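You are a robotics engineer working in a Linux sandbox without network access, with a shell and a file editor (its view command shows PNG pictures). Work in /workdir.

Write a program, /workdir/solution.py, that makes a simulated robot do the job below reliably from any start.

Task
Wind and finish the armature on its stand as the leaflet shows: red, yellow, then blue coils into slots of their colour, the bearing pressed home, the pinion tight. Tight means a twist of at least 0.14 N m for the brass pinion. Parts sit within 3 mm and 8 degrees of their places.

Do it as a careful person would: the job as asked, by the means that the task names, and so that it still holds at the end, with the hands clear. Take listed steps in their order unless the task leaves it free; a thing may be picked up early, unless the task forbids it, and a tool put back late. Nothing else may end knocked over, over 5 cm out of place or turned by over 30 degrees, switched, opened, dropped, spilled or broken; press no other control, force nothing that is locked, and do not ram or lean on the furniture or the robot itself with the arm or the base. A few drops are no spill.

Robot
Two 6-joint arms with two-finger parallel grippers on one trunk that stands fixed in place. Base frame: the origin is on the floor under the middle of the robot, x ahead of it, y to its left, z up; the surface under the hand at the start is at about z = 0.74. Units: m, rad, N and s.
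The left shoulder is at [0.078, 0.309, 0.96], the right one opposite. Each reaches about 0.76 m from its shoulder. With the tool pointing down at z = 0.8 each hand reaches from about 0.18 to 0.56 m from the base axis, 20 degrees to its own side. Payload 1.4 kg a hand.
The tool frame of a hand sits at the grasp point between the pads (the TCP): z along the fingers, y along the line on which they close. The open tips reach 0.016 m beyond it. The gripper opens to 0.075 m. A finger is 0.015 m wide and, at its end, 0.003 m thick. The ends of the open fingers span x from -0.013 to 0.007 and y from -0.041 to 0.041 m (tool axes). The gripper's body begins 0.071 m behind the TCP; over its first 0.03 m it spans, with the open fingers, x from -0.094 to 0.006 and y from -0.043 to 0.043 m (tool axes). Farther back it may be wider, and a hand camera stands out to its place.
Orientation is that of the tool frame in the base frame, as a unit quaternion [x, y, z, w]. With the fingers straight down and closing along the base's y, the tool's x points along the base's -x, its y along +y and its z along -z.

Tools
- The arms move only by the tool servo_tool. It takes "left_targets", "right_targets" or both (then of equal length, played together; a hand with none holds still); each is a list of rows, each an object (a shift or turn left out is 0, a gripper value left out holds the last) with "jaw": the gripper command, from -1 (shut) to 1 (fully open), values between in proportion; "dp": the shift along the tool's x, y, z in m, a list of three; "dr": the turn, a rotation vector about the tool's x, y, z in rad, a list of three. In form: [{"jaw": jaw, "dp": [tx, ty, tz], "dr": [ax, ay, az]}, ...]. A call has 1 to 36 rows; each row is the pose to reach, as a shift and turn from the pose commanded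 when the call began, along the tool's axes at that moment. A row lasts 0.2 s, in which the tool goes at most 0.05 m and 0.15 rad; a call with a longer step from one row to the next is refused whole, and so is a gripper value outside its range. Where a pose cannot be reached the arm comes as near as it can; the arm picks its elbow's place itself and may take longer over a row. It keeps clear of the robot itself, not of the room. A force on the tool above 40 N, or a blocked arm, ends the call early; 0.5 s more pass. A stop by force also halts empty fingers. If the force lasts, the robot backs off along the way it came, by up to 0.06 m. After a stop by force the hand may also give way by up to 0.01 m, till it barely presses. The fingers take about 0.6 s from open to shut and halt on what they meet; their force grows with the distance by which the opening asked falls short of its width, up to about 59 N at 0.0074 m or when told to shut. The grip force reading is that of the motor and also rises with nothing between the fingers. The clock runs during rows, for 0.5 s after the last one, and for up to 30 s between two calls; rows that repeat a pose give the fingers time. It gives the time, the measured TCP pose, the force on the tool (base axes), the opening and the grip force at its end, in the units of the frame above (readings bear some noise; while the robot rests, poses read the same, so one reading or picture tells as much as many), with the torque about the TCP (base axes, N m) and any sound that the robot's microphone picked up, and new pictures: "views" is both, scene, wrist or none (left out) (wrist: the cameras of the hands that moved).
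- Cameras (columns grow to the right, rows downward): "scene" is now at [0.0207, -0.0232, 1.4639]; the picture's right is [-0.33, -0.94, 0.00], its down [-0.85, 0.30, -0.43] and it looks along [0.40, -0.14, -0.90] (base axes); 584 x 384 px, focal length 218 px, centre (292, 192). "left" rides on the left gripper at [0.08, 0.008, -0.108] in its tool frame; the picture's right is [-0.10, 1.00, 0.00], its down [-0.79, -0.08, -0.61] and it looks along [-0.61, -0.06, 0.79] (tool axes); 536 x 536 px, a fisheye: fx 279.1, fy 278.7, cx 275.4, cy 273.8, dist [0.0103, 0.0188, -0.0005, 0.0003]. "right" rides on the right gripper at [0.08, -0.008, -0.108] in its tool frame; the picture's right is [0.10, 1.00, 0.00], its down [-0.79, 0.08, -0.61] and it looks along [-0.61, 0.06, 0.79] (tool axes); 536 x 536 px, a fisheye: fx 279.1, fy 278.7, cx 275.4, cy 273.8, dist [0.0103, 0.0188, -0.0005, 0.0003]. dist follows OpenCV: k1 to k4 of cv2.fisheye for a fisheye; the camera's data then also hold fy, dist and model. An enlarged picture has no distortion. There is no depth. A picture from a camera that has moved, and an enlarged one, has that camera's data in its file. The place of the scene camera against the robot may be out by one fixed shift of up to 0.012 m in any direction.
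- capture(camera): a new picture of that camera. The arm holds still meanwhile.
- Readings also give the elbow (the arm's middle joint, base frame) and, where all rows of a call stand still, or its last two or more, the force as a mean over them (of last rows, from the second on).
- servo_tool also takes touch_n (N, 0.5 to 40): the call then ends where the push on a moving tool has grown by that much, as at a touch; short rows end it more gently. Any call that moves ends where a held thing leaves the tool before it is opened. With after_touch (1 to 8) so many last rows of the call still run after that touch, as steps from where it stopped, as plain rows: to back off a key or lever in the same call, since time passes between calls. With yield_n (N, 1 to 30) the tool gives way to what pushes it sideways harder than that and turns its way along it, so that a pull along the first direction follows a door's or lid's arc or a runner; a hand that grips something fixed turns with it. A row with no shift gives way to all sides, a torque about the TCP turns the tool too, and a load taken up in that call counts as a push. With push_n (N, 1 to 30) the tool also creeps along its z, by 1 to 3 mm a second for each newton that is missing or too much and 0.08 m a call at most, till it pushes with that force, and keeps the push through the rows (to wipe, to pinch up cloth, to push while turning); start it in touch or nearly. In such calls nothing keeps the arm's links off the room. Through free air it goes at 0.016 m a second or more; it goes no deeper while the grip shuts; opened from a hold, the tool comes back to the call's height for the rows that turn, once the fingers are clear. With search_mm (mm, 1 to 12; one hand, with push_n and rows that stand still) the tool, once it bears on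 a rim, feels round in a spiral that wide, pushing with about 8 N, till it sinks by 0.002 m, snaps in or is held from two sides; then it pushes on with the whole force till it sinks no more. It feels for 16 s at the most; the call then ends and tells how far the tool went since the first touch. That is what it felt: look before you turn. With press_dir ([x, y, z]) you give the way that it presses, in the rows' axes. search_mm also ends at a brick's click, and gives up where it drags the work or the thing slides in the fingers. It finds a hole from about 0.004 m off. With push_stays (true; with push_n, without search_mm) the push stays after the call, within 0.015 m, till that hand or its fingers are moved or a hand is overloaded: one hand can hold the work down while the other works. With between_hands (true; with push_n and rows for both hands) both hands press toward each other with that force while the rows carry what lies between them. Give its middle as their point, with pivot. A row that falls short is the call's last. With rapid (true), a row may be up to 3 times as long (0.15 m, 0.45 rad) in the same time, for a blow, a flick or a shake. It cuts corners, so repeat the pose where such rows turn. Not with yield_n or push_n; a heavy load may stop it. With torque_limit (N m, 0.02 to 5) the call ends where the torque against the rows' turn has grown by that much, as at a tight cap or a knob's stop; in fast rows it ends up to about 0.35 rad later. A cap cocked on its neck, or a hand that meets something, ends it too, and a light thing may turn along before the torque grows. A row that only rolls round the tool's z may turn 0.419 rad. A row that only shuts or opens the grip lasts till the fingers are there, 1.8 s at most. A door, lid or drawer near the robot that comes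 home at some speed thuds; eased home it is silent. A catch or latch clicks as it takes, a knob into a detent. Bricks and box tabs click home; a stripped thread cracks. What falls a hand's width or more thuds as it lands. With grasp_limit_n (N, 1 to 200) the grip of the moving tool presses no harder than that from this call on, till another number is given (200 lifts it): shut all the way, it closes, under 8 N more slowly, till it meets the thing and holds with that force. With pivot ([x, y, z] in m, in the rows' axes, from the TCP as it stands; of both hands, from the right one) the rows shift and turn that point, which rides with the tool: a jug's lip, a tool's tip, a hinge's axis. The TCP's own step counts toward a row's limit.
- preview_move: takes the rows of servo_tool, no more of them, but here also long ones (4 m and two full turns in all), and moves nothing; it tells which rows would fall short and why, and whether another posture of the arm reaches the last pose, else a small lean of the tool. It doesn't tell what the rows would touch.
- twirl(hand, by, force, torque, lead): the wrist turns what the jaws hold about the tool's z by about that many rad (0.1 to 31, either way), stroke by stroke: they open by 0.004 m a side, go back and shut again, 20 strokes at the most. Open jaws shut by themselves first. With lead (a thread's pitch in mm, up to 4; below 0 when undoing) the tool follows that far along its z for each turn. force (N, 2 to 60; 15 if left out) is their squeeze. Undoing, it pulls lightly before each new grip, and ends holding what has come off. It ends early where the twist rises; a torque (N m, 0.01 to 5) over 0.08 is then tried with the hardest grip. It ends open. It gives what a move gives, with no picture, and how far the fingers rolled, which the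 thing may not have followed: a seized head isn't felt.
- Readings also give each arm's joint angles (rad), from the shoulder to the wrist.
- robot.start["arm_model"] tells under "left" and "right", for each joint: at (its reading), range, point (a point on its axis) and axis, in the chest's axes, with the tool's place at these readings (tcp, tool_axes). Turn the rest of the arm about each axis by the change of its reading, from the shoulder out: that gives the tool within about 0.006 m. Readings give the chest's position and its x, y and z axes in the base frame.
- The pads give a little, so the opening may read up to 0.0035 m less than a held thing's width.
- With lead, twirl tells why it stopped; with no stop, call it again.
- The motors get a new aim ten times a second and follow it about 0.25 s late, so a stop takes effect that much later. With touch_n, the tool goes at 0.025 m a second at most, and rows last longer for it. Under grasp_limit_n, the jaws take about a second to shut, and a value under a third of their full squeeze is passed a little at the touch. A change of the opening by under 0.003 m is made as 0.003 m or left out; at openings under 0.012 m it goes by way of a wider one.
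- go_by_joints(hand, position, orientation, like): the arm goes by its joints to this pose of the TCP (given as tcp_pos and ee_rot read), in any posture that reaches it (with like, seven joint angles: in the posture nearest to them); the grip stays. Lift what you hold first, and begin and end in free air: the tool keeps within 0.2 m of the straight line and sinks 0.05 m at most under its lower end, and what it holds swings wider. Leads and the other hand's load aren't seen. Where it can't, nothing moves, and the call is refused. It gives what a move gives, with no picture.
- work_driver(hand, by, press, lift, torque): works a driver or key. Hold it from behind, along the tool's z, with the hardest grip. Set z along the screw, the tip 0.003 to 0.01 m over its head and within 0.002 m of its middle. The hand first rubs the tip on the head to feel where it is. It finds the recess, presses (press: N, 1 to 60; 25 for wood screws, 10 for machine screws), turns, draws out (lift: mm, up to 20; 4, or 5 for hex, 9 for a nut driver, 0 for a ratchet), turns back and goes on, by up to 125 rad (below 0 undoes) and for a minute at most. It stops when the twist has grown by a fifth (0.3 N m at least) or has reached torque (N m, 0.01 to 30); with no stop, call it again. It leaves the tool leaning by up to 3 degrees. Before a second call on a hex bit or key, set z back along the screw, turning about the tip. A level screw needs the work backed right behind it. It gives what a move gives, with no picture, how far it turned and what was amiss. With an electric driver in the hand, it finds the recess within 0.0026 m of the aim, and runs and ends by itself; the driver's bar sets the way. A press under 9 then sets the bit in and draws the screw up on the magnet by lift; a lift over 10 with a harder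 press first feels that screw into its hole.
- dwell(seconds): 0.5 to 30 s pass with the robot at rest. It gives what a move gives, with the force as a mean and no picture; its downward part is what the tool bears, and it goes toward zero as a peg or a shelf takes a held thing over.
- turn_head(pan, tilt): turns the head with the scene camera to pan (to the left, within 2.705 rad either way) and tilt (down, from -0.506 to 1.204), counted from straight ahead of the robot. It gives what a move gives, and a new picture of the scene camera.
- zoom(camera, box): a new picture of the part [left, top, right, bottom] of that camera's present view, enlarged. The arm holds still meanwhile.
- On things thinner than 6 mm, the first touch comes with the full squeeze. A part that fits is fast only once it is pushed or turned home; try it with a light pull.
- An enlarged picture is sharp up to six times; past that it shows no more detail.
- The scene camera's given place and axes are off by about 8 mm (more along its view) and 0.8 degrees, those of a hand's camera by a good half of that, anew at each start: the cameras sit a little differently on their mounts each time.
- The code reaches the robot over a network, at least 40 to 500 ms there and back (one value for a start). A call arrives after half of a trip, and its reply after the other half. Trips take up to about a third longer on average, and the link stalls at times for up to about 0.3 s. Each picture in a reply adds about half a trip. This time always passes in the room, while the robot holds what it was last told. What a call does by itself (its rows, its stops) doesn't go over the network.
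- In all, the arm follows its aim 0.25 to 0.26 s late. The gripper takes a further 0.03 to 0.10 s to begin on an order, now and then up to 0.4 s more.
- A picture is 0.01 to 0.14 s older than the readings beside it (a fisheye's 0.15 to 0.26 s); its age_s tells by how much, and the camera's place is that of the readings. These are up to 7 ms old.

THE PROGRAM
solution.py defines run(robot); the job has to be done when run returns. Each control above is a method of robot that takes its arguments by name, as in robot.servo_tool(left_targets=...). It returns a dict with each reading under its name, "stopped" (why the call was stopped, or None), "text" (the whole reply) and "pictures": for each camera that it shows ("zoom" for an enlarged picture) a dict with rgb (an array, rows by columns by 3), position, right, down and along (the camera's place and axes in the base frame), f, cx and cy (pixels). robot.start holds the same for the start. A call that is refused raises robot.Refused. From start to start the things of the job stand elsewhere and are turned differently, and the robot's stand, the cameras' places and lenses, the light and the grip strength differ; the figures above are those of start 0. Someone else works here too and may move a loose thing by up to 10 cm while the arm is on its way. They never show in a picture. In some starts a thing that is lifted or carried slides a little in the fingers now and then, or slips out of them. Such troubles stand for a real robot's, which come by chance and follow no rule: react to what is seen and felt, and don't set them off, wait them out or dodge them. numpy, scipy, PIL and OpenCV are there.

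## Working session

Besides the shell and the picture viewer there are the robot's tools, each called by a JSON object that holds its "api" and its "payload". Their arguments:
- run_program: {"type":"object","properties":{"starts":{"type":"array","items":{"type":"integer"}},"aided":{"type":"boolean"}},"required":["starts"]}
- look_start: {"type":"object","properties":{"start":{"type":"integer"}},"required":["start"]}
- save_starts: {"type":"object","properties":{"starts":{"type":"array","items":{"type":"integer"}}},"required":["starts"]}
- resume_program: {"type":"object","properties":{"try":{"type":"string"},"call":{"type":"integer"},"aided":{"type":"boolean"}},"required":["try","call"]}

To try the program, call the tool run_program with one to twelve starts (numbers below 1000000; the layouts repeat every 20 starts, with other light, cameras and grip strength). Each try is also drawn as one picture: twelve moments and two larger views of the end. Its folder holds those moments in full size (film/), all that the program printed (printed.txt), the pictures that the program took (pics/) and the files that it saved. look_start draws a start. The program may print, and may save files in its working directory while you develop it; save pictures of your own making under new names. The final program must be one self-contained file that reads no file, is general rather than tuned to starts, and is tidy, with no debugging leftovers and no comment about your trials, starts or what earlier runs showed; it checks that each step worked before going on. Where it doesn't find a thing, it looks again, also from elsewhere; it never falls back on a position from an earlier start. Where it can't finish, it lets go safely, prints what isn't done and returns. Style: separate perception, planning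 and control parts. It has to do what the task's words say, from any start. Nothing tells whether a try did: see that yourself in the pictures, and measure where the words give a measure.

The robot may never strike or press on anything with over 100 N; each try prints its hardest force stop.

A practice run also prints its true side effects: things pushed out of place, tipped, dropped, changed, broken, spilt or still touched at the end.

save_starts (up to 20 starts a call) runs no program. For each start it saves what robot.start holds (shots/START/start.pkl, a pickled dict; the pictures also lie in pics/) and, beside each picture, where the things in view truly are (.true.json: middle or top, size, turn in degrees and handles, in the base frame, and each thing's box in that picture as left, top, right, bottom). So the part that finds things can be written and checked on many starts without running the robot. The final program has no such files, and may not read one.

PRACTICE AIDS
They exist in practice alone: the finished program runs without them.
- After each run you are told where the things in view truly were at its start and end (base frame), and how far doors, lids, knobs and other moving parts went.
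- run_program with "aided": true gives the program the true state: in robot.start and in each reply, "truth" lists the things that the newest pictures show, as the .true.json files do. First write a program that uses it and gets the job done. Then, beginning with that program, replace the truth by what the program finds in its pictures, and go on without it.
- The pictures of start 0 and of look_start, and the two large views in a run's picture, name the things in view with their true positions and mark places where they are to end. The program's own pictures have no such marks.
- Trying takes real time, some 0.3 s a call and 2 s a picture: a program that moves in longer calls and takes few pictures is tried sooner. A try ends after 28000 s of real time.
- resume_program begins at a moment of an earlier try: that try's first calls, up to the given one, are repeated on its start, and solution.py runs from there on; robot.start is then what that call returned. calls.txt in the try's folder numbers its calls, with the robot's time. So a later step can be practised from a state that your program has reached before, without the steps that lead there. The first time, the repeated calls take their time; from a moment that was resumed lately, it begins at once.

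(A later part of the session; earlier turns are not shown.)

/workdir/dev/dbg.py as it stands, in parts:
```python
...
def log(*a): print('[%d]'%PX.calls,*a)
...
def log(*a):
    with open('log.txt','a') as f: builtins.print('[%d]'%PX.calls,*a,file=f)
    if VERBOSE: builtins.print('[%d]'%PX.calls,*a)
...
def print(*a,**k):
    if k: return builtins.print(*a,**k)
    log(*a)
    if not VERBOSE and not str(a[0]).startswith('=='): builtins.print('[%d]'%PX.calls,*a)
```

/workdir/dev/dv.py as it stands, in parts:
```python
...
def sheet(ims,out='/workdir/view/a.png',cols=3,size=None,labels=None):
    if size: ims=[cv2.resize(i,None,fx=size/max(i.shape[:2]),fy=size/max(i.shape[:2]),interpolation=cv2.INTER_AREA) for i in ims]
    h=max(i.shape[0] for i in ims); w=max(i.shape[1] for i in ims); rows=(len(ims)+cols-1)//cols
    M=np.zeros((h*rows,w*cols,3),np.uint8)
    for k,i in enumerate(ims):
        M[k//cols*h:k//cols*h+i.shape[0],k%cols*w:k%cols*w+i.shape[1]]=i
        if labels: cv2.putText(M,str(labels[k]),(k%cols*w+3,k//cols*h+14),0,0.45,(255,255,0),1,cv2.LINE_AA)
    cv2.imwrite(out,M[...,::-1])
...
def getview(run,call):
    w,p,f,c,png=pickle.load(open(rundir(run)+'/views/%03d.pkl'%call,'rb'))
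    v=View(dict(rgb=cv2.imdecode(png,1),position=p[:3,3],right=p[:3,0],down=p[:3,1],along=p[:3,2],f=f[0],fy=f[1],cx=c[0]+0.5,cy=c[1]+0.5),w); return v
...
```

{"api": "run_program", "payload": {"starts": [1,2,3,5,6,7]}}

```text
start 1: the program ran to its end; ended at 898 s after 419 calls; force stops 0; side effects: none; picture: runs/063_start1/film.png
truly, at the start (base frame, m): unwound core middle [0.53, -0.26, 0.828], turned -70.0 degrees; red sleeved coil middle [0.495, 0.038, 0.768], turned 0.0 degrees; red sleeved coil middle [0.495, 0.08, 0.768], turned 0.0 degrees; yellow sleeved coil middle [0.495, 0.122, 0.772], turned 0.0 degrees; yellow sleeved coil middle [0.495, 0.164, 0.772], turned 0.0 degrees; blue sleeved coil middle [0.495, 0.206, 0.776], turned 0.0 degrees; blue sleeved coil middle [0.495, 0.248, 0.776], turned 0.0 degrees; binding band middle [0.519, -0.423, 0.746], turned -88.0 degrees; shaft collar middle [0.339, -0.116, 0.744], turned -93.0 degrees; cooling fan middle [0.434, -0.284, 0.745], turned -73.0 degrees; ball bearing middle [0.455, -0.438, 0.744], turned -68.0 degrees; brass pinion middle [0.386, -0.361, 0.749], turned -103.0 degrees; leaflet middle [0.711, -0.161, 0.873], turned -90.0 degrees
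truly, at the end (base frame, m): unwound core middle [0.455, -0.1, 0.832], turned -90.0 degrees; red sleeved coil middle [0.446, -0.1, 0.834], turned 90.0 degrees; red sleeved coil middle [0.463, -0.1, 0.834], turned -90.0 degrees; yellow sleeved coil middle [0.459, -0.093, 0.838], turned -30.0 degrees; yellow sleeved coil middle [0.45, -0.107, 0.838], turned 150.0 degrees; blue sleeved coil middle [0.458, -0.108, 0.842], turned -150.0 degrees; blue sleeved coil middle [0.451, -0.093, 0.842], turned 30.0 degrees; binding band middle [0.519, -0.423, 0.746], turned -88.0 degrees; shaft collar middle [0.339, -0.116, 0.744], turned -93.0 degrees; cooling fan middle [0.434, -0.284, 0.745], turned -73.0 degrees; ball bearing middle [0.455, -0.438, 0.744], turned -68.0 degrees; brass pinion middle [0.386, -0.361, 0.749], turned -103.0 degrees
[68] DROPPED red 2 [496.3  35.7 828.4]
[146] DROPPED yellow 0 [504.2 108.1 810.4]
[306] DROPPED blue 1 [437.8 149.5 869.4]

start 2: the program ran to its end; ended at 433 s after 222 calls; force stops 0; side effects: none; picture: runs/063_start2/film.png
truly, at the start (base frame, m): unwound core middle [0.53, -0.26, 0.828], turned -70.0 degrees; red sleeved coil middle [0.495, 0.038, 0.768], turned 0.0 degrees; red sleeved coil middle [0.495, 0.08, 0.768], turned 0.0 degrees; yellow sleeved coil middle [0.495, 0.122, 0.772], turned 0.0 degrees; yellow sleeved coil middle [0.495, 0.164, 0.772], turned 0.0 degrees; blue sleeved coil middle [0.495, 0.206, 0.776], turned 0.0 degrees; blue sleeved coil middle [0.495, 0.248, 0.776], turned 0.0 degrees; binding band middle [0.468, -0.395, 0.746], turned -109.0 degrees; shaft collar middle [0.317, -0.109, 0.744], turned -81.0 degrees; cooling fan middle [0.339, -0.215, 0.745], turned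 -113.0 degrees; ball bearing middle [0.368, -0.32, 0.744], turned -78.0 degrees; brass pinion middle [0.559, -0.455, 0.749], turned -74.0 degrees
truly, at the end (base frame, m): unwound core middle [0.455, -0.1, 0.832], turned -90.0 degrees; red sleeved coil middle [0.447, -0.099, 0.834], turned 90.0 degrees; red sleeved coil middle [0.463, -0.099, 0.834], turned -90.0 degrees; yellow sleeved coil middle [0.534, 0.181, 0.752], turned -41.0 degrees; yellow sleeved coil middle [0.495, 0.164, 0.772], turned 0.0 degrees; blue sleeved coil middle [0.495, 0.206, 0.776], turned 0.0 degrees; blue sleeved coil middle [0.495, 0.248, 0.776], turned 0.0 degrees; binding band middle [0.468, -0.395, 0.746], turned -109.0 degrees; shaft collar middle [0.317, -0.109, 0.744], turned -81.0 degrees; cooling fan middle [0.339, -0.215, 0.745], turned -113.0 degrees; ball bearing middle [0.368, -0.32, 0.744], turned -78.0 degrees; brass pinion middle [0.559, -0.455, 0.749], turned -74.0 degrees
[70] DROPPED red 2 [481.7  38.9 823.3]
[145] DROPPED yellow 0 [490.4 120.8 819.1]
[218] ep()
  File "solution.py", line 1976, in wind
    self.rack_fallen(name)
    ~~~~~~~~~~~~~~~~^^^^^^
  File "solution.py", line 1880, in rack_fallen
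    hand, place, index = self.fetch(part, self.find_fallen(part, place[:3, 3]), goals)
                                          ~~~~~~~~~~~~~~~~^^^^^^^^^^^^^^^^^^^^
  File "solution.py", line 1850, in find_fallen
    raise Unfinished(f"the fallen {part.name} is nowhere to be seen")
<run_path>.Unfinished: the fallen yellow coil is nowhere to be seen

start 3: the program ran to its end; ended at 1237 s after 698 calls; force stops 0; side effects: none; picture: runs/063_start3/film.png
truly, at the start (base frame, m): unwound core middle [0.53, -0.26, 0.828], turned -70.0 degrees; red sleeved coil middle [0.495, 0.038, 0.768], turned 0.0 degrees; red sleeved coil middle [0.495, 0.08, 0.768], turned 0.0 degrees; yellow sleeved coil middle [0.495, 0.122, 0.772], turned 0.0 degrees; yellow sleeved coil middle [0.495, 0.164, 0.772], turned 0.0 degrees; blue sleeved coil middle [0.495, 0.206, 0.776], turned 0.0 degrees; blue sleeved coil middle [0.495, 0.248, 0.776], turned 0.0 degrees; binding band middle [0.549, -0.379, 0.746], turned -127.0 degrees; shaft collar middle [0.322, -0.123, 0.744], turned -88.0 degrees; cooling fan middle [0.375, -0.262, 0.745], turned -71.0 degrees; ball bearing middle [0.364, -0.346, 0.744], turned -111.0 degrees; brass pinion middle [0.625, -0.439, 0.749], turned -65.0 degrees
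truly, at the end (base frame, m): unwound core middle [0.455, -0.1, 0.832], turned -90.0 degrees; red sleeved coil middle [0.447, -0.1, 0.834], turned 91.0 degrees; red sleeved coil middle [0.463, -0.1, 0.834], turned -90.0 degrees; yellow sleeved coil middle [0.496, 0.206, 0.772], turned 0.0 degrees; yellow sleeved coil middle [0.35, 0.045, 0.744], turned -60.0 degrees; blue sleeved coil middle [0.465, 0.068, 0.762], turned -28.0 degrees; blue sleeved coil middle [0.496, 0.245, 0.776], turned 0.0 degrees; binding band middle [0.549, -0.379, 0.746], turned -127.0 degrees; shaft collar middle [0.322, -0.123, 0.744], turned -88.0 degrees; cooling fan middle [0.375, -0.262, 0.745], turned -71.0 degrees; ball bearing middle [0.364, -0.346, 0.744], turned -111.0 degrees; brass pinion middle [0.625, -0.439, 0.749], turned -65.0 degrees
[77] DROPPED red 2 [494.   36.3 857.5]
[151] DROPPED yellow 0 [485.5 114.2 812.7]
[204] trying again: a yellow coil is missing from the rack
[310] trying again: the yellow coil does not go in
[401] trying again: the yellow coil does not go in
[487] trying again: the yellow coil does not go in
[650] trying again: the yellow coil does not go in
[683] trying again: the yellow coil is not seen where it should be
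[698] Traceback (most recent call last):
  File "solution.py", line 2379, in run
    job.persist(partial(job.wind,name))
    ~~~~~~~~~~~^^^^^^^^^^^^^^^^^^^^^^^^
  File "solution.py", line 2361, in _p
    r=_persist(s,step); n=getattr(step,'args',None); n=(n[0] if isinstance(n[0],str) else n[0].name) if n else step.__name__
  File "solution.py", line 1805, in persist
    raise Unfinished("it went amiss too often")
<run_path>.Unfinished: it went amiss too often

start 5: the program ran to its end; ended at 430 s after 260 calls; force stops 0; side effects: none; picture: runs/063_start5/film.png
truly, at the start (base frame, m): unwound core middle [0.53, -0.26, 0.828], turned -70.0 degrees; red sleeved coil middle [0.495, 0.038, 0.768], turned 0.0 degrees; red sleeved coil middle [0.495, 0.08, 0.768], turned 0.0 degrees; yellow sleeved coil middle [0.495, 0.122, 0.772], turned 0.0 degrees; yellow sleeved coil middle [0.495, 0.164, 0.772], turned 0.0 degrees; blue sleeved coil middle [0.495, 0.206, 0.776], turned 0.0 degrees; blue sleeved coil middle [0.495, 0.248, 0.776], turned 0.0 degrees; binding band middle [0.515, -0.349, 0.746], turned -82.0 degrees; shaft collar middle [0.564, -0.095, 0.744], turned -79.0 degrees; cooling fan middle [0.346, -0.284, 0.745], turned -125.0 degrees; ball bearing middle [0.494, -0.441, 0.744], turned -101.0 degrees; brass pinion middle [0.637, -0.397, 0.749], turned -63.0 degrees
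truly, at the end (base frame, m): unwound core middle [0.455, -0.1, 0.832], turned -90.0 degrees; red sleeved coil middle [0.562, 0.101, 0.743], turned -165.0 degrees; red sleeved coil middle [0.495, 0.08, 0.768], turned 0.0 degrees; yellow sleeved coil middle [0.495, 0.122, 0.772], turned 0.0 degrees; yellow sleeved coil middle [0.495, 0.164, 0.772], turned 0.0 degrees; blue sleeved coil middle [0.495, 0.206, 0.776], turned 0.0 degrees; blue sleeved coil middle [0.495, 0.248, 0.776], turned 0.0 degrees; binding band middle [0.515, -0.349, 0.746], turned -82.0 degrees; shaft collar middle [0.564, -0.095, 0.744], turned -79.0 degrees; cooling fan middle [0.346, -0.284, 0.745], turned -125.0 degrees; ball bearing middle [0.494, -0.441, 0.744], turned -101.0 degrees; brass pinion middle [0.637, -0.397, 0.749], turned -63.0 degrees
[83] DROPPED red 0 [487.7  56.8 823.4]
[117] trying again: the red coil is not between the fingers
[150] trying again: the red coil is not between the fingers
[188] trying again: the red coil is not between the fingers
[226] trying again: the red coil is not between the fingers
[256]  ~~~~~~~~~~^^^^^^^^^^^^^^^^^^^^^^^^^^^^^^^^^^^^^^^^^^^^^^^^^^^
  File "solution.py", line 1854, in fetch
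    hand, frame, grasp, end, index = plan_righting(self.hands, part, frame, goals, self.bench.free_spot())
                                     ~~~~~~~~~~~~~^^^^^^^^^^^^^^^^^^^^^^^^^^^^^^^^^^^^^^^^^^^^^^^^^^^^^^^^
  File "solution.py", line 1252, in plan_righting
    raise Unfinished(f"no hand can pick up the fallen {part.name}")
<run_path>.Unfinished: no hand can pick up the fallen red coil

start 6: the program ran to its end; ended at 964 s after 484 calls; force stops 0; side effects: none; picture: runs/063_start6/film.png
truly, at the start (base frame, m): unwound core middle [0.53, -0.26, 0.828], turned -70.0 degrees; red sleeved coil middle [0.495, 0.038, 0.768], turned 0.0 degrees; red sleeved coil middle [0.495, 0.08, 0.768], turned 0.0 degrees; yellow sleeved coil middle [0.495, 0.122, 0.772], turned 0.0 degrees; yellow sleeved coil middle [0.495, 0.164, 0.772], turned 0.0 degrees; blue sleeved coil middle [0.495, 0.206, 0.776], turned 0.0 degrees; blue sleeved coil middle [0.495, 0.248, 0.776], turned 0.0 degrees; binding band middle [0.599, -0.396, 0.746], turned -108.0 degrees; shaft collar middle [0.41, -0.208, 0.744], turned -62.0 degrees; cooling fan middle [0.422, -0.284, 0.745], turned -93.0 degrees; ball bearing middle [0.487, -0.417, 0.744], turned -91.0 degrees; brass pinion middle [0.427, -0.394, 0.749], turned -96.0 degrees; leaflet middle [0.767, -0.096, 0.873], turned -77.0 degrees
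truly, at the end (base frame, m): unwound core middle [0.455, -0.1, 0.832], turned -90.0 degrees; red sleeved coil middle [0.463, -0.1, 0.834], turned -90.0 degrees; red sleeved coil middle [0.446, -0.101, 0.834], turned 90.0 degrees; yellow sleeved coil middle [0.344, 0.02, 0.743], turned 118.0 degrees; yellow sleeved coil middle [0.495, 0.164, 0.772], turned 0.0 degrees; blue sleeved coil middle [0.495, 0.206, 0.776], turned 0.0 degrees; blue sleeved coil middle [0.495, 0.248, 0.776], turned 0.0 degrees; binding band middle [0.599, -0.396, 0.746], turned -108.0 degrees; shaft collar middle [0.41, -0.208, 0.744], turned -62.0 degrees; cooling fan middle [0.422, -0.284, 0.745], turned -93.0 degrees; ball bearing middle [0.487, -0.417, 0.744], turned -91.0 degrees; brass pinion middle [0.427, -0.394, 0.749], turned -96.0 degrees
[66] DROPPED red 0 [496.   54.4 817.9]
[180]    [180] heard thud
[180] DROPPED yellow 1 [416.7  74.7 868.8]
[208] trying again: the yellow coil is not seen where it should be
[284] trying again: the yellow coil does not go in
[316] trying again: the yellow coil is not seen where it should be
[373] trying again: the yellow coil does not go in
[437] trying again: the yellow coil does not go in
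[469] trying again: the yellow coil is not seen where it should be
[484] Traceback (most recent call last):
  File "solution.py", line 2379, in run
    job.persist(partial(job.wind,name))
    ~~~~~~~~~~~^^^^^^^^^^^^^^^^^^^^^^^^
  File "solution.py", line 2361, in _p
    r=_persist(s,step); n=getattr(step,'args',None); n=(n[0] if isinstance(n[0],str) else n[0].name) if n else step.__name__
  File "solution.py", line 1805, in persist
    raise Unfinished("it went amiss too often")
<run_path>.Unfinished: it went amiss too often

start 7: the program ran to its end; ended at 663 s after 438 calls; force stops 0; side effects: none; picture: runs/063_start7/film.png
truly, at the start (base frame, m): unwound core middle [0.53, -0.26, 0.828], turned -70.0 degrees; red sleeved coil middle [0.495, 0.038, 0.768], turned 0.0 degrees; red sleeved coil middle [0.495, 0.08, 0.768], turned 0.0 degrees; yellow sleeved coil middle [0.495, 0.122, 0.772], turned 0.0 degrees; yellow sleeved coil middle [0.495, 0.164, 0.772], turned 0.0 degrees; blue sleeved coil middle [0.495, 0.206, 0.776], turned 0.0 degrees; blue sleeved coil middle [0.495, 0.248, 0.776], turned 0.0 degrees; binding band middle [0.532, -0.362, 0.746], turned -102.0 degrees; shaft collar middle [0.539, -0.086, 0.744], turned -115.0 degrees; cooling fan middle [0.407, -0.361, 0.745], turned -97.0 degrees; ball bearing middle [0.353, -0.274, 0.744], turned -58.0 degrees; brass pinion middle [0.543, -0.446, 0.749], turned -125.0 degrees
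truly, at the end (base frame, m): unwound core middle [0.455, -0.1, 0.832], turned -90.0 degrees; red sleeved coil middle [0.241, 0.115, 0.743], turned -112.0 degrees; red sleeved coil middle [0.495, 0.08, 0.768], turned 0.0 degrees; yellow sleeved coil middle [0.495, 0.122, 0.772], turned 0.0 degrees; yellow sleeved coil middle [0.495, 0.164, 0.772], turned 0.0 degrees; blue sleeved coil middle [0.495, 0.206, 0.776], turned 0.0 degrees; blue sleeved coil middle [0.495, 0.248, 0.776], turned 0.0 degrees; binding band middle [0.532, -0.362, 0.746], turned -102.0 degrees; shaft collar middle [0.539, -0.086, 0.744], turned -115.0 degrees; cooling fan middle [0.407, -0.361, 0.745], turned -97.0 degrees; ball bearing middle [0.353, -0.274, 0.744], turned -58.0 degrees; brass pinion middle [0.543, -0.446, 0.749], turned -125.0 degrees
[73] DROPPED red 1 [379.1  22.6 867.8]
[140] trying again: a red coil is missing from the rack
[197] trying again: a red coil is missing from the rack
[258] trying again: a red coil is missing from the rack
[310] trying again: a red coil is missing from the rack
[366] trying again: a red coil is missing from the rack
[421] trying again: a red coil is missing from the rack
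[438] Traceback (most recent call last):
  File "solution.py", line 2379, in run
    job.persist(partial(job.wind,name))
    ~~~~~~~~~~~^^^^^^^^^^^^^^^^^^^^^^^^
  File "solution.py", line 2361, in _p
    r=_persist(s,step); n=getattr(step,'args',None); n=(n[0] if isinstance(n[0],str) else n[0].name) if n else step.__name__
  File "solution.py", line 1805, in persist
    raise Unfinished("it went amiss too often")
<run_path>.Unfinished: it went amiss too often
```

```bash
cd /workdir && sed -n '/DROPPED red/,/trying again/p' runs/063_start7/log.txt | grep -v "found" | cut -c1-175 | head -50; echo; sed -n '/DROPPED yellow/,$p' runs/063_start6/log.txt | grep -v "found" | cut -c1-175 | head -56
```

```text
[73] DROPPED red 1 [379.1  22.6 867.8]
[100] == checkpoint dropped_red call 100
[103]   coil seated 0.00 [-0.  0.  0.] [-0.  0.  0.]
[104]   coil seated 0.00 [ 0.  0. -0.] [ 0. -0.  0.]
[109]   fallen? 0.53 [471.4  79.8 770.7] [0.02 0.02 1.  ] [ 1.   -0.01 -0.02]
[109] --- right red coil left grasp 24 end 0 2 -13.0
[111]   fallen at [475.   74.7 769.7] [0.01 0.04 1.  ] [ 1.   -0.   -0.01]
[113]   fallen at [474.8  73.6 769.6] [0.01 0.04 1.  ] [ 1.   -0.   -0.01]
[114]   at fallen [-0.4 -0.3  0.1] [-0.1 -0.  -0.1] dq [ 2.1 -6.  -1.  -1.7  3.8  4.1] F [-1.3  0.7 -0.7] w 65.5
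[116]   gripped [ 0.8 -0.2  4.2] [-0.2 -0.4 -0. ] dq [ 0.7 -5.5 -3.2  2.2  5.5  5.2] F [ 0.8 -0.4 -0.8] w 50.6
[120]   in hand 0.95 [-0.7 -0.8 -0.3] [-0.6 -0.1 -0.4]
[120]   coil in mouth [-2.7 -1.  38.9] [-0.7 -0.6 -0.8]
[122]   in hand 0.95 [ 0.  0. -0.] [ 0.1 -0.   0.1]
[122]   coil in mouth [ 1.6 -1.5 22.3] [-0.3 -0.7  0. ]
[124]   in hand 0.96 [0.  0.1 0. ] [ 0.2 -0.   0.1]
[124]   coil in mouth [-1.3  1.3  2.6] [0.4 0.4 0. ]
[126]   in hand 0.92 [-0.1 -0.1 -0.2] [ 0.  0. -0.]
[126]   coil in mouth [-1.4  0.8  2.8] [ 0.4  0.5 -0. ]
[128]   in hand 0.96 [0. 0. 0.] [-0.1  0.  -0. ]
[128]   coil in mouth [-1.1  0.5  3. ] [ 0.2  0.3 -0. ]
[130]   in hand 0.94 [0.  0.  0.1] [-0.  -0.   0.1]
[130]   coil in mouth [-0.1 -0.1  4.1] [-0.   0.1 -0. ]
[132]   in hand 0.91 [-0.1 -0.4 -0. ] [-0.6  0.1 -0. ]
[132]   coil in mouth [ -0.2  -0.4 -12.5] [-0.8 -0.1  0. ]
[140] trying again: a red coil is missing from the rack

[180] DROPPED yellow 1 [416.7  74.7 868.8]
[197] == checkpoint dropped_yellow call 197
[200]   coil seated 0.04 [ 0.7 -0.5 -4.1] [ 1.3  2.  -0.2]
[201]   coil seated 0.06 [  0.9  -0.5 -11.7] [2.4 3.  0.5]
[206]   fallen? 0.64 [487.9 182.5 807.2] [ 0.51 -0.16 -0.84] [-0.86 -0.06 -0.51]
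[206] --- right yellow coil left grasp 132 end 17 6 -38.4
[208] trying again: the yellow coil is not seen where it should be
[226]   coil seated 0.03 [ 1.3 -0.3  5.2] [0.8 4.3 0.7]
[227]   coil seated 0.06 [  1.2  -0.6 -10.7] [2.  3.5 0.8]
[232]   fallen? 0.65 [493.1 181.9 805.8] [ 0.43 -0.16 -0.89] [-0.9  -0.06 -0.42]
[233]   fallen? 0.92 [418.   87.7 743.2] [-0.03  0.99  0.1 ] [ 1.    0.03 -0.  ]
[233] --- right yellow coil left grasp -76 end 15 6 -19.6
[235]   fallen at [418.   85.3 743.3] [-0.02  1.    0.09] [ 1.    0.02 -0.  ]
[237]   fallen at [418.1  85.  743.3] [-0.03  1.    0.09] [ 1.    0.03 -0.  ]
[238]   at fallen [ 0.3 -0.8  0. ] [-0.   0.1  0. ] dq [ 3.1 -1.8 -9.7  2.5  6.5  7.7] F [-2.4  2.   0.3] w 65.0
[240]   gripped [ 1.4 -2.1  3.4] [-0.3 -0.3 -0. ] dq [ 3.4 -3.  -4.9 -0.4  7.   5.9] F [-1.4  0.1  0.6] w 50.2
[244]   laid [ 1.7 -0.2 -0.7] [-0.2 -0.1  0. ] dq [ 0.7  5.1 -4.9 -0.5  6.2  6.8] F [-1.4  1.4  0.9] w 50.2
[250]   fallen? 0.97 [347.8  40.8 744.5] [-0.87 -0.48  0.09] [-0.49  0.87  0.  ]
[250] --- right yellow coil left grasp 52 end 5 6 -2.9
[254]   fallen at [348.3  37.4 744.2] [-0.87 -0.49  0.09] [-0.49  0.87  0.01]
[256]   fallen at [348.3  37.7 744.2] [-0.87 -0.49  0.09] [-0.49  0.87  0.02]
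[257]   at fallen [ 1.9 -2.1 -0.3] [-0.  -0.2 -0.1] dq [  2.5   3.5 -15.2   2.5  10.6   5.4] F [-1.7  4.2  1.5] w 65.0
[259]   gripped [ 1.6 -2.3 -0.3] [-0.3  0.2  0. ] dq [ 1.3  6.9 -4.4  5.4 -1.9  7. ] F [ 0.2 -1.3  0.2] w 50.5
[263]   in hand 1.00 [-2.7 -0.2  0.2] [ 0.3 -0.1 -0.1]
[263]   coil in mouth [ 6.   1.2 32.8] [-0.4 -0.7 -0.2]
[265]   in hand 1.00 [-0. -0.  0.] [-0.1 -0.   0. ]
[265]   coil in mouth [-0.2 -0.6 34.8] [ 0.  -0.1 -0. ]
[270]   in hand 0.98 [ 0.  -0.1 -0. ] [-0.2  0.   0.1]
[270]   coil in mouth [ 2.4 -0.8 35.4] [ 0.1 -0.8  0.1]
[275]   in hand 0.99 [ 0.  0. -0.] [ 0.1 -0.  -0.1]
[275]   coil in mouth [ 2.4 -1.5 35.6] [-0.4 -0.5  0. ]
[280]   in hand 1.00 [-0.  0.  0.] [-0.   0.  -0.1]
[280]   coil in mouth [-0.3 -0.1 34.8] [-0.1 -0.1 -0.1]
[284] trying again: the yellow coil does not go in
[308]   coil seated 0.04 [ 1.8 -0.5  4.8] [0.8 3.9 2.2]
[309]   coil seated 0.09 [  1.3  -0.6 -11. ] [2.2 4.1 0.9]
[314]   fallen? 0.60 [489.6 181.6 808.4] [ 0.52 -0.16 -0.84] [-0.86 -0.06 -0.51]
[314] --- right yellow coil left grasp 132 end 17 6 -38.7
[316] trying again: the yellow coil is not seen where it should be
[334]   coil seated 0.09 [ 1.7 -0.6  5.5] [1.  4.2 1.8]
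[335]   coil seated 0.06 [  1.   -0.3 -10.2] [ 2.2  4.  -0.1]
[340]   fallen? 0.67 [493.1 181.7 806.4] [ 0.43 -0.17 -0.89] [-0.9  -0.06 -0.42]
[343]   fallen? 0.92 [348.4  38.2 739.6] [-0.87 -0.49  0.09] [-0.49  0.87  0.  ]
[343] --- right yellow coil left grasp 52 end 5 6 -5.8
[345]   fallen at [348.  36. 744.] [-0.87 -0.48  0.09] [-0.48  0.88  0.02]
[347]   fallen at [347.7  36.1 744.3] [-0.87 -0.48  0.09] [-0.48  0.87  0.02]
[348]   at fallen [ 1.  -1.9 -0.4] [-0.1 -0.2 -0.1] dq [  3.4   1.4 -10.   -1.7   7.7   5.2] F [-0.5  0.7 -0.1] w 67.0
[350]   gripped [ 0.4 -2.5 -0.2] [-0.2 -0.1 -0.1] dq [ 4.1  8.  -3.4 -1.3  3.3  5.6] F [ 0.5  0.2 -0.2] w 50.5
[354]   in hand 1.00 [-2.6 -0.6 -0.9] [-0.1  0.2  0.4]
[354]   coil in mouth [ 1.8  2.2 34. ] [ 0.  -0.5  0.1]
[359]   in hand 1.00 [-0.   0.1  0. ] [ 0.1  0.  -0.1]
[359]   coil in mouth [ 0.7  0.6 33.7] [-0.2 -0.6 -0.2]
[364]   in hand 1.00 [0. 0. 0.] [ 0.1 -0.   0. ]
[364]   coil in mouth [-0.2 -0.1 33.6] [-0.1 -0.5  0. ]
[369]   in hand 1.00 [ 0. -0. -0.] [-0.   0.  -0.1]
[369]   coil in mouth [ 2.6 -0.3 33.9] [-0.1 -0.6 -0.1]
```

```bash
cd /workdir && grep "^\[26[3-9]\]" runs/063_start6/fits/log.txt | cut -c1-120; cat > dev/t.py <<'E'
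exec(open('/workdir/dev/dv.py').read())
import glob
fs=sorted(glob.glob('/workdir/runs/063_start6/fits/26[3-9]_rack*.jpg'))[:3]
ims=[cv2.imread(f)[...,::-1] for f in fs]; lab=[f[-14:] for f in fs]
vs=sorted(int(f[-7:-4]) for f in glob.glob('/workdir/runs/063_start2/views/*.pkl')); print([v for v in vs if v>160])
L=open('/workdir/runs/063_start2/log.txt').read().splitlines(); print('\n'.join(l[:150] for l in L if 'fallen?' in l and 'Trace' not in l))
for c in [v for v in vs if v>168][:9]: ims.append(np.clip(getview('063_start2',c).rgb*1.2,0,255).astype(np.uint8)); lab.append(c)
sheet(ims,cols=4,size=370,labels=lab)
E
python3 dev/t.py
```

```text
[263] rack share 0.52 off [-0.5 -0.9 -1.7] [0.2 0.1 0. ] doubt [0.  0.2 0.1] [0.  0.1 0. ]
[263] coil share 1.00 off [ 0.1 -0.3 -0. ] [ 0.3 -0.1 -0.1] doubt [0.  0.3 0.1] [0.6 0.1 0.6]
[265] rack share 0.55 off [-0.5 -0.4 -0.2] [-0.   0.1 -0. ] doubt [0.  0.2 0.1] [0.  0.1 0. ]
[265] coil share 1.00 off [-0. -0.  0.] [-0.1 -0.   0. ] doubt [0.  0.3 0.1] [0.6 0.1 0.6]
[267] rack share 0.20 off [ 0.2 -0.3  0.2] [-0.1 -0.1 -0. ] doubt [0.  0.3 0.1] [0.2 0.1 0.1]
[267] rack share 0.20 off [ 0.2 -0.3  0.2] [-0.1 -0.1 -0. ] doubt [0.  0.3 0.1] [0.2 0.1 0.1]
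[267] rack share 0.08 off [ -9.5  -9.6 -18. ] [-0.5 -1.3  0.2] doubt [0.2 2.4 0.6] [0.3 1.3 0.2]
[267] rack share 0.14 off [-0.4  4.3  4. ] [-1.  -0.2  0.4] doubt [0.4 1.3 0.6] [0.3 0.1 0.2]
[161, 162, 163, 166, 167, 171, 172, 173, 175, 176, 177, 180, 181, 184, 187, 188, 191, 193, 196, 199, 202, 204, 206, 208, 210, 212, 214, 216, 218]
[172]   fallen? 0.48 [475.9 202.8 778.1] [0.76 0.02 0.66] [-0.66  0.03  0.75]
[172]   fallen? 0.55 [483.4 160.8 768.2] [-0.05  0.09  0.99] [1.   0.   0.05]
[173]   fallen? 0.49 [477.4 202.8 776.1] [0.75 0.02 0.66] [-0.66  0.03  0.75]
[173]   fallen? 0.54 [483.7 160.7 767.7] [-0.05  0.09  0.99] [1.   0.   0.05]
[176]   fallen? 0.37 [531.  176.7 731.4] [0.36 0.76 0.54] [ 0.93 -0.24 -0.28]
[176]   fallen? 0.63 [482.1 162.5 798.8] [ 0.4  -0.01 -0.92] [-0.92 -0.02 -0.4 ]
[177]   fallen? 0.40 [523.1 176.7 747.3] [ 0.68  0.72 -0.1 ] [-0.63  0.65  0.42]
[177]   fallen? 0.66 [481.1 162.7 799.4] [ 0.43 -0.01 -0.9 ] [-0.9  -0.02 -0.43]
```

View /workdir/view/a.png

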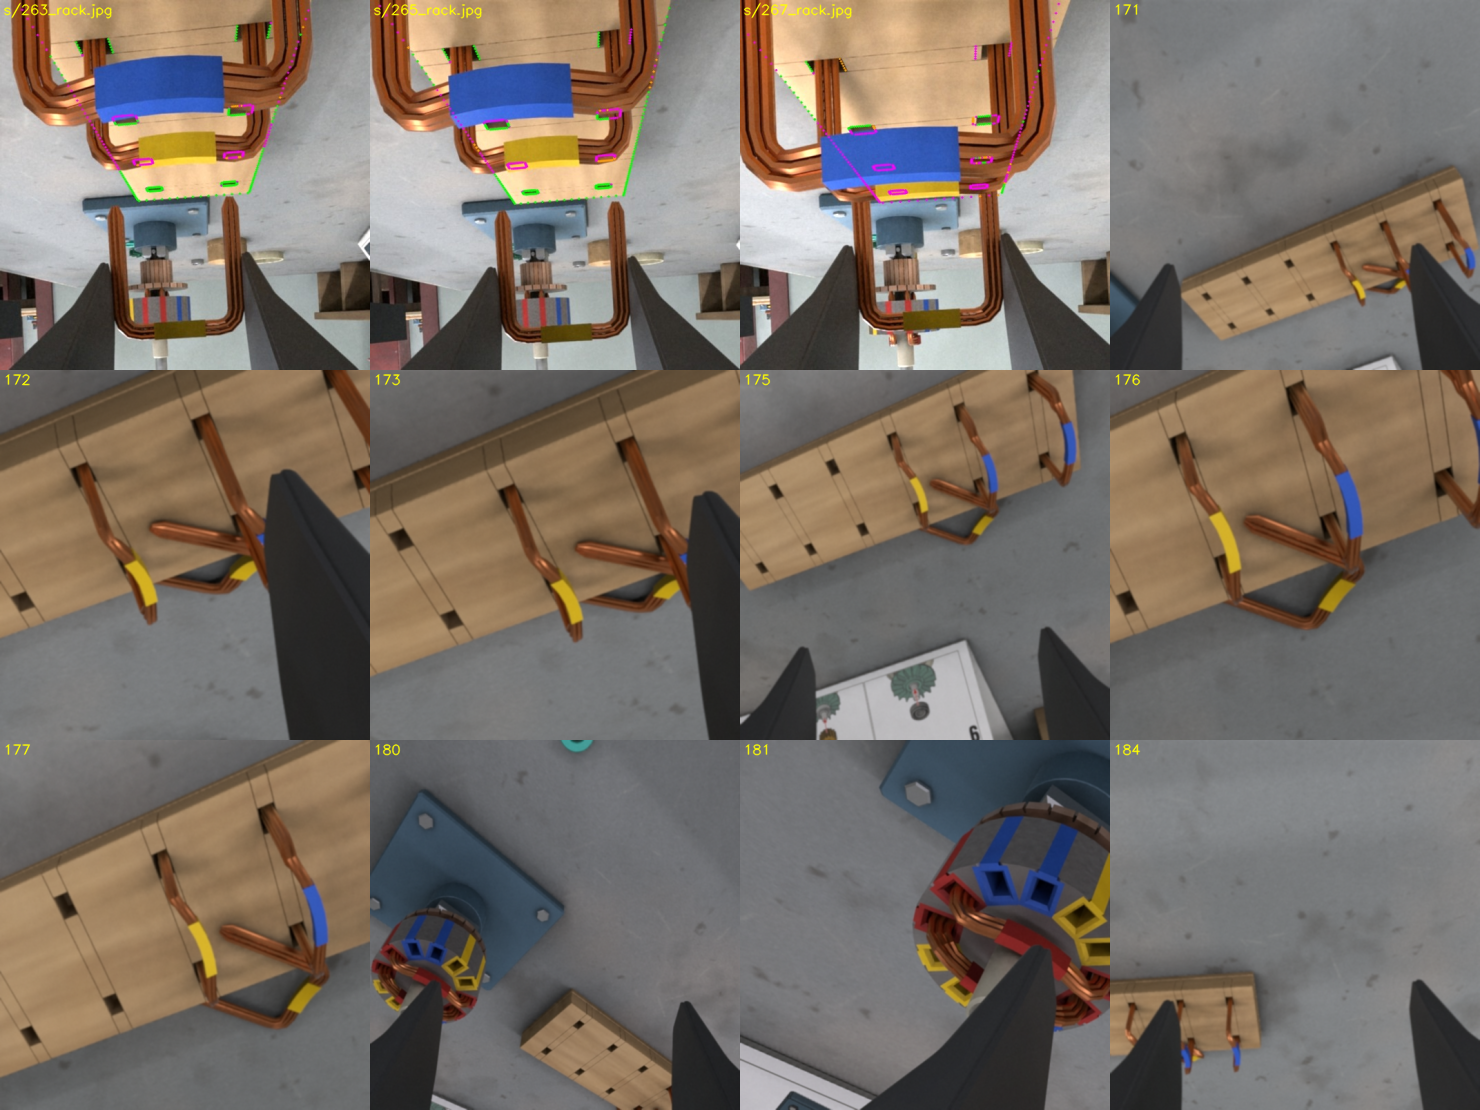

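```bash
cd /workdir && sed -n '/DROPPED red/,$p' runs/063_start5/log.txt | grep -v "found\|seated" | cut -c1-165 | head -24; echo; sed -n '/DROPPED yellow/,$p' runs/063_start3/log.txt | grep -v "found\|seated\|in hand" | cut -c1-165 | head -40; echo;  sed -n '/DROPPED yellow/,$p' runs/063_start1/log.txt | grep  "fallen\|right \|gripped\|laid\|DROP" | cut -c1-165 | head -40
```

```text
[83] DROPPED red 0 [487.7  56.8 823.4]
[100] == checkpoint dropped_red call 100
[109]   fallen? 0.72 [574.5 122.2 738.5] [ 0.45 -0.89  0.08] [-0.89 -0.45 -0.  ]
[109] --- right red coil left grasp 108 end 13 2 -75.5
[112]   fallen at [574.7 125.1 744.7] [ 0.44 -0.89  0.11] [-0.9  -0.45 -0.  ]
[114]   fallen at [572.5 124.9 743.5] [ 0.44 -0.89  0.11] [-0.9  -0.44 -0.  ]
[115]   at fallen [-0.7 -0.1 -1.9] [ 0.   0.1 -0.1] dq [ 1.8 -1.5 -0.8 -2.3  5.4  5.4] F [-1.7  0.9  0. ] w 65.1
[117] trying again: the red coil is not between the fingers
[142]   fallen? 0.65 [568.  119.9 739. ] [ 0.5  -0.86  0.09] [-0.87 -0.5  -0.  ]
[142] --- right red coil left grasp 108 end 13 2 -76.5
[145]   fallen at [566.4 122.5 743.2] [ 0.49 -0.87  0.11] [-0.87 -0.49 -0.  ]
[147]   fallen at [566.  122.8 743. ] [ 0.49 -0.87  0.11] [-0.87 -0.49 -0.  ]
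[148]   at fallen [-1.5  0.7 -3.4] [ 0.3  0.3 -0. ] dq [ 2.1  0.9  0.4 -3.2  7.8  5. ] F [-1.   1.1 -0.4] w 67.0
[150] trying again: the red coil is not between the fingers
[180]   fallen? 0.67 [568.9 120.6 738.9] [ 0.5  -0.86  0.09] [-0.86 -0.51 -0.  ]
[180] --- right red coil left grasp 108 end 13 2 -73.5
[183]   fallen at [567.6 122.9 743.2] [ 0.49 -0.86  0.11] [-0.87 -0.5  -0.  ]
[185]   fallen at [567.1 123.3 743. ] [ 0.5  -0.86  0.11] [-0.87 -0.5  -0.  ]
[186]   at fallen [-0.9  2.  -2.1] [0.3 0.7 0.2] dq [ -0.8   5.7 -12.3  13.    7.3   5.6] F [-6.5  1.3 -0.1] w 67.0
[188] trying again: the red coil is not between the fingers
[218]   fallen? 0.53 [568.  107.  734.7] [ 0.2  -0.97  0.16] [-0.98 -0.19  0.1 ]
[218] --- right red coil left grasp 120 end 17 2 -84.3
[221]   fallen at [561.  109.9 743.5] [ 0.26 -0.96  0.12] [-0.97 -0.26 -0.  ]
[223]   fallen at [560.3 109.1 743.1] [ 0.26 -0.96  0.11] [-0.97 -0.26 -0.01]

[151] DROPPED yellow 0 [485.5 114.2 812.7]
[167] == checkpoint dropped_yellow call 167
[178]   fallen? 0.74 [492.8 131.5 773.6] [0.02 0.86 0.51] [ 1.   -0.01 -0.02]
[178] --- right yellow coil left grasp 48 end 5 6 -9.2
[180]   fallen at [493.4 129.9 772.7] [0.01 0.86 0.51] [ 1.   -0.01 -0.  ]
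[182]   fallen at [493.4 129.6 772.7] [0.01 0.86 0.5 ] [ 1.   -0.01 -0.01]
[183]   at fallen [-0.1  0.1  1.2] [-0.1 -0.1 -0. ] dq [ 1.3 -8.7 -2.1 -2.2  4.   5.6] F [-1.7  1.3  0.2] w 64.9
[185]   gripped [ 0.9 -0.1  4.9] [-0.2 -0.4 -0. ] dq [ 1.9 -8.6 -3.  -0.8  5.3  6.1] F [-1.3  0.5  0.3] w 50.4
[190]   coil in mouth [ 3.4  3.3 35.5] [ 1.2 -0.4 -0.4]
[192]   coil in mouth [ 3.5 -0.9 17.5] [ 0.3 -0.7 -0.1]
[194]   coil in mouth [-0.7 -0.7  5.2] [0.3 0.  0.6]
[196]   coil in mouth [  0.1   0.7 -11. ] [-0.2 -0.   1.2]
[204] trying again: a yellow coil is missing from the rack
[226]   fallen? 0.65 [493.8 113.8 769.1] [-0.01  0.1   0.99] [-1.    0.   -0.01]
[230]   fallen? 0.70 [494.9 112.8 772.4] [-0.01  0.09  1.  ] [-1.    0.   -0.01]
[230]   fallen? 0.89 [496.6  82.1 765.2] [0.26 0.96 0.01] [-0.96  0.26  0.  ]
[230] --- right yellow coil left grasp -84 end 26 6 -15.3
[234]   fallen at [496.2  81.8 763.9] [0.27 0.96 0.  ] [-0.96  0.27 -0.  ]
[236]   fallen at [496.6  82.5 764. ] [ 0.27  0.96 -0.  ] [-0.96  0.27  0.  ]
[237]   at fallen [0.8 0.4 0.3] [-0.1 -0.1  0.2] dq [-0.2 -4.4 -7.2  0.6  5.2  6.5] F [-4.6  2.4 -0.2] w 67.1
[239]   gripped [ 1.7 -0.1  3. ] [-0.2 -0.4  0.3] dq [ 1.7 -0.5 -9.3  3.8  5.8  7.1] F [ 0.   0.3 -0.3] w 50.2
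[245]   laid [ 0.7 -0.3  2.2] [-0.2 -0.2  0. ] dq [ 1.2 -0.3 -8.2  1.4  5.9  5.8] F [-1.4  1.2  0.7] w 50.2
[251]   fallen? 0.92 [492.3  99.8 766. ] [0.39 0.92 0.01] [-0.92  0.39 -0.  ]
[251] --- right yellow coil left grasp -48 end 4 6 -17.4
[256]   fallen at [491.4  99.7 763.2] [ 0.39  0.92 -0.01] [-0.92  0.39 -0.  ]
[258]   fallen at [491.   99.8 763.4] [ 0.39  0.92 -0.02] [-0.92  0.39  0.  ]
[259]   at fallen [ 1.7 -0.  -0.2] [ 0.1 -0.2  0.2] dq [  1.3  -0.1 -12.9  -0.9   8.1   9. ] F [-6.8  0.5 -1.2] w 66.9
[261]   gripped [ 1.7  0.6 -0.1] [ 0.1 -0.1  0.3] dq [ 0.2  7.1 -8.5  2.7  6.6  5.5] F [-2.3  1.2  0.2] w 49.9
[266]   coil in mouth [ 1.8  1.9 36.6] [ 0.5 -0.6 -0.2]
[268]   coil in mouth [ 1.3  1.8 18.5] [ 0.6 -0.9  0.3]
[270]   coil in mouth [0.4 1.3 5.1] [ 0.5 -0.9  0.2]
[273]   coil in mouth [-0.9 -0.1  7.7] [0.3 0.4 0.1]
[275]   coil in mouth [ 1.6  1.1 -1.5] [-0.9 -0.1  0.2]
[278]   coil in mouth [ 4.6  0.3 36.2] [-2.1  0.3  0.1]
[280]   coil in mouth [-0.7 -0.5 19.5] [-0.1  0.3  0.2]
[282]   coil in mouth [-0.8  1.2  3.5] [ 1.3  0.2 -0.1]
[284]   coil in mouth [-0.3 -0.4  5.9] [0.6 0.2 0. ]
[286]   coil in mouth [ 1.2 -1.5 -0.5] [-1.  -0.2  0. ]
[289]   coil in mouth [ 3.2 -2.4 34.9] [-1.9 -0.2 -0. ]
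[291]   coil in mouth [-0.2  0.5 21.1] [-0.1 -0.1 -0.2]

[146] DROPPED yellow 0 [504.2 108.1 810.4]
[171]   fallen? 0.74 [495.1 124.1 763.9] [0.39 0.91 0.1 ] [ 0.92 -0.4   0.  ]
[171] --- right yellow coil left grasp -88 end 11 6 -17.3
[173]   fallen at [495.6 121.7 765.4] [0.4  0.91 0.09] [ 0.92 -0.4  -0.01]
[175]   fallen at [496.  120.9 765.5] [0.4  0.91 0.09] [ 0.92 -0.4  -0.01]
[176]   at fallen [0.3 0.4 1.1] [0.1 0.1 0.1] dq [ 1.8 -5.9 -9.1  4.8  6.8  5.9] F [ 1.1  0.2 -0.9] w 65.6
[178]   gripped [ 1.  -0.5  2.7] [-0.  -0.2  0.1] dq [ 3.1 -3.8 -4.4 -2.2  5.6  6.9] F [-2.8  2.1  0.7] w 50.2
[182]   laid [ 0.  -0.7 -1.6] [-0.1  0.1  0.1] dq [ 2.4  4.4 -4.2 -2.4  6.2  8.2] F [-3.9  4.4  0.2] w 50.2
[188]   fallen? 0.09 [472.3 -57.2 771.6] [ 0.94 -0.28 -0.21] [ 0.27  0.96 -0.05]
[189]   fallen? 0.93 [351.4  46.1 743.3] [-0.86  0.5   0.1 ] [0.51 0.86 0.01]
[189] --- right yellow coil right grasp 52 end 4 6 -3.0
[191]   fallen at [348.   46.5 745.9] [-0.86  0.5   0.11] [ 0.5   0.86 -0.02]
[193]   fallen at [347.9  45.8 746. ] [-0.86  0.5   0.13] [ 0.5   0.86 -0.01]
[194]   at fallen [-0.4 -0.2 -0.9] [ 0.1 -0.1 -0.1] dq [ 2.6 -7.9 -0.3 -2.3  5.9  9.2] F [ 1.3  4.2 -1.7] w 65.5
[196]   gripped [-0.   0.6  0.2] [ 0.4 -0.1 -0.2] dq [ 1.5  0.7 -3.2  0.2  3.7  6.5] F [-0.4 -0.3  0.1] w 50.4
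[216] --- yellow 2 0 right 44 -16.6
[259] --- yellow 2 0 right 44 -31.1
[306] DROPPED blue 1 [437.8 149.5 869.4]
[330]   fallen? 0.64 [495.7 241.  780.1] [0.01 0.03 1.  ] [ 1.    0.   -0.01]
[333]   fallen? 0.58 [491.8 239.5 783.2] [0.02 0.03 1.  ] [ 1.    0.   -0.02]
[342]   fallen? 0.57 [496.  241.9 776.3] [-0.    0.03  1.  ] [1. 0. 0.]
[345]   fallen? 0.56 [491.4 241.3 780.6] [-0.01  0.04  1.  ] [ 1.   -0.01  0.01]
[348]   fallen? 0.72 [222.3 238.3 744.6] [0.98 0.19 0.06] [ 0.19 -0.98  0.  ]
[348] --- right blue coil left grasp 56 end 7 10 -2.9
[350]   fallen at [218.9 238.1 745.3] [0.98 0.2  0.06] [ 0.2  -0.98  0.  ]
[352]   fallen at [219.2 237.8 744.8] [0.98 0.19 0.05] [ 0.19 -0.98  0.  ]
[353]   at fallen [-2.2  0.3 -0.2] [0.1 0.5 0. ] dq [ 1.3  0.8  1.2 -0.9  5.6  7. ] F [ 0.9 -0.2 -0.4] w 65.0
[355]   gripped [-1.4  0.2  0.6] [-0.1  0.   0.2] dq [-0.2 17.5  5.4 -8.6  3.3  6.3] F [-0.7  0.5  2.1] w 50.4
```

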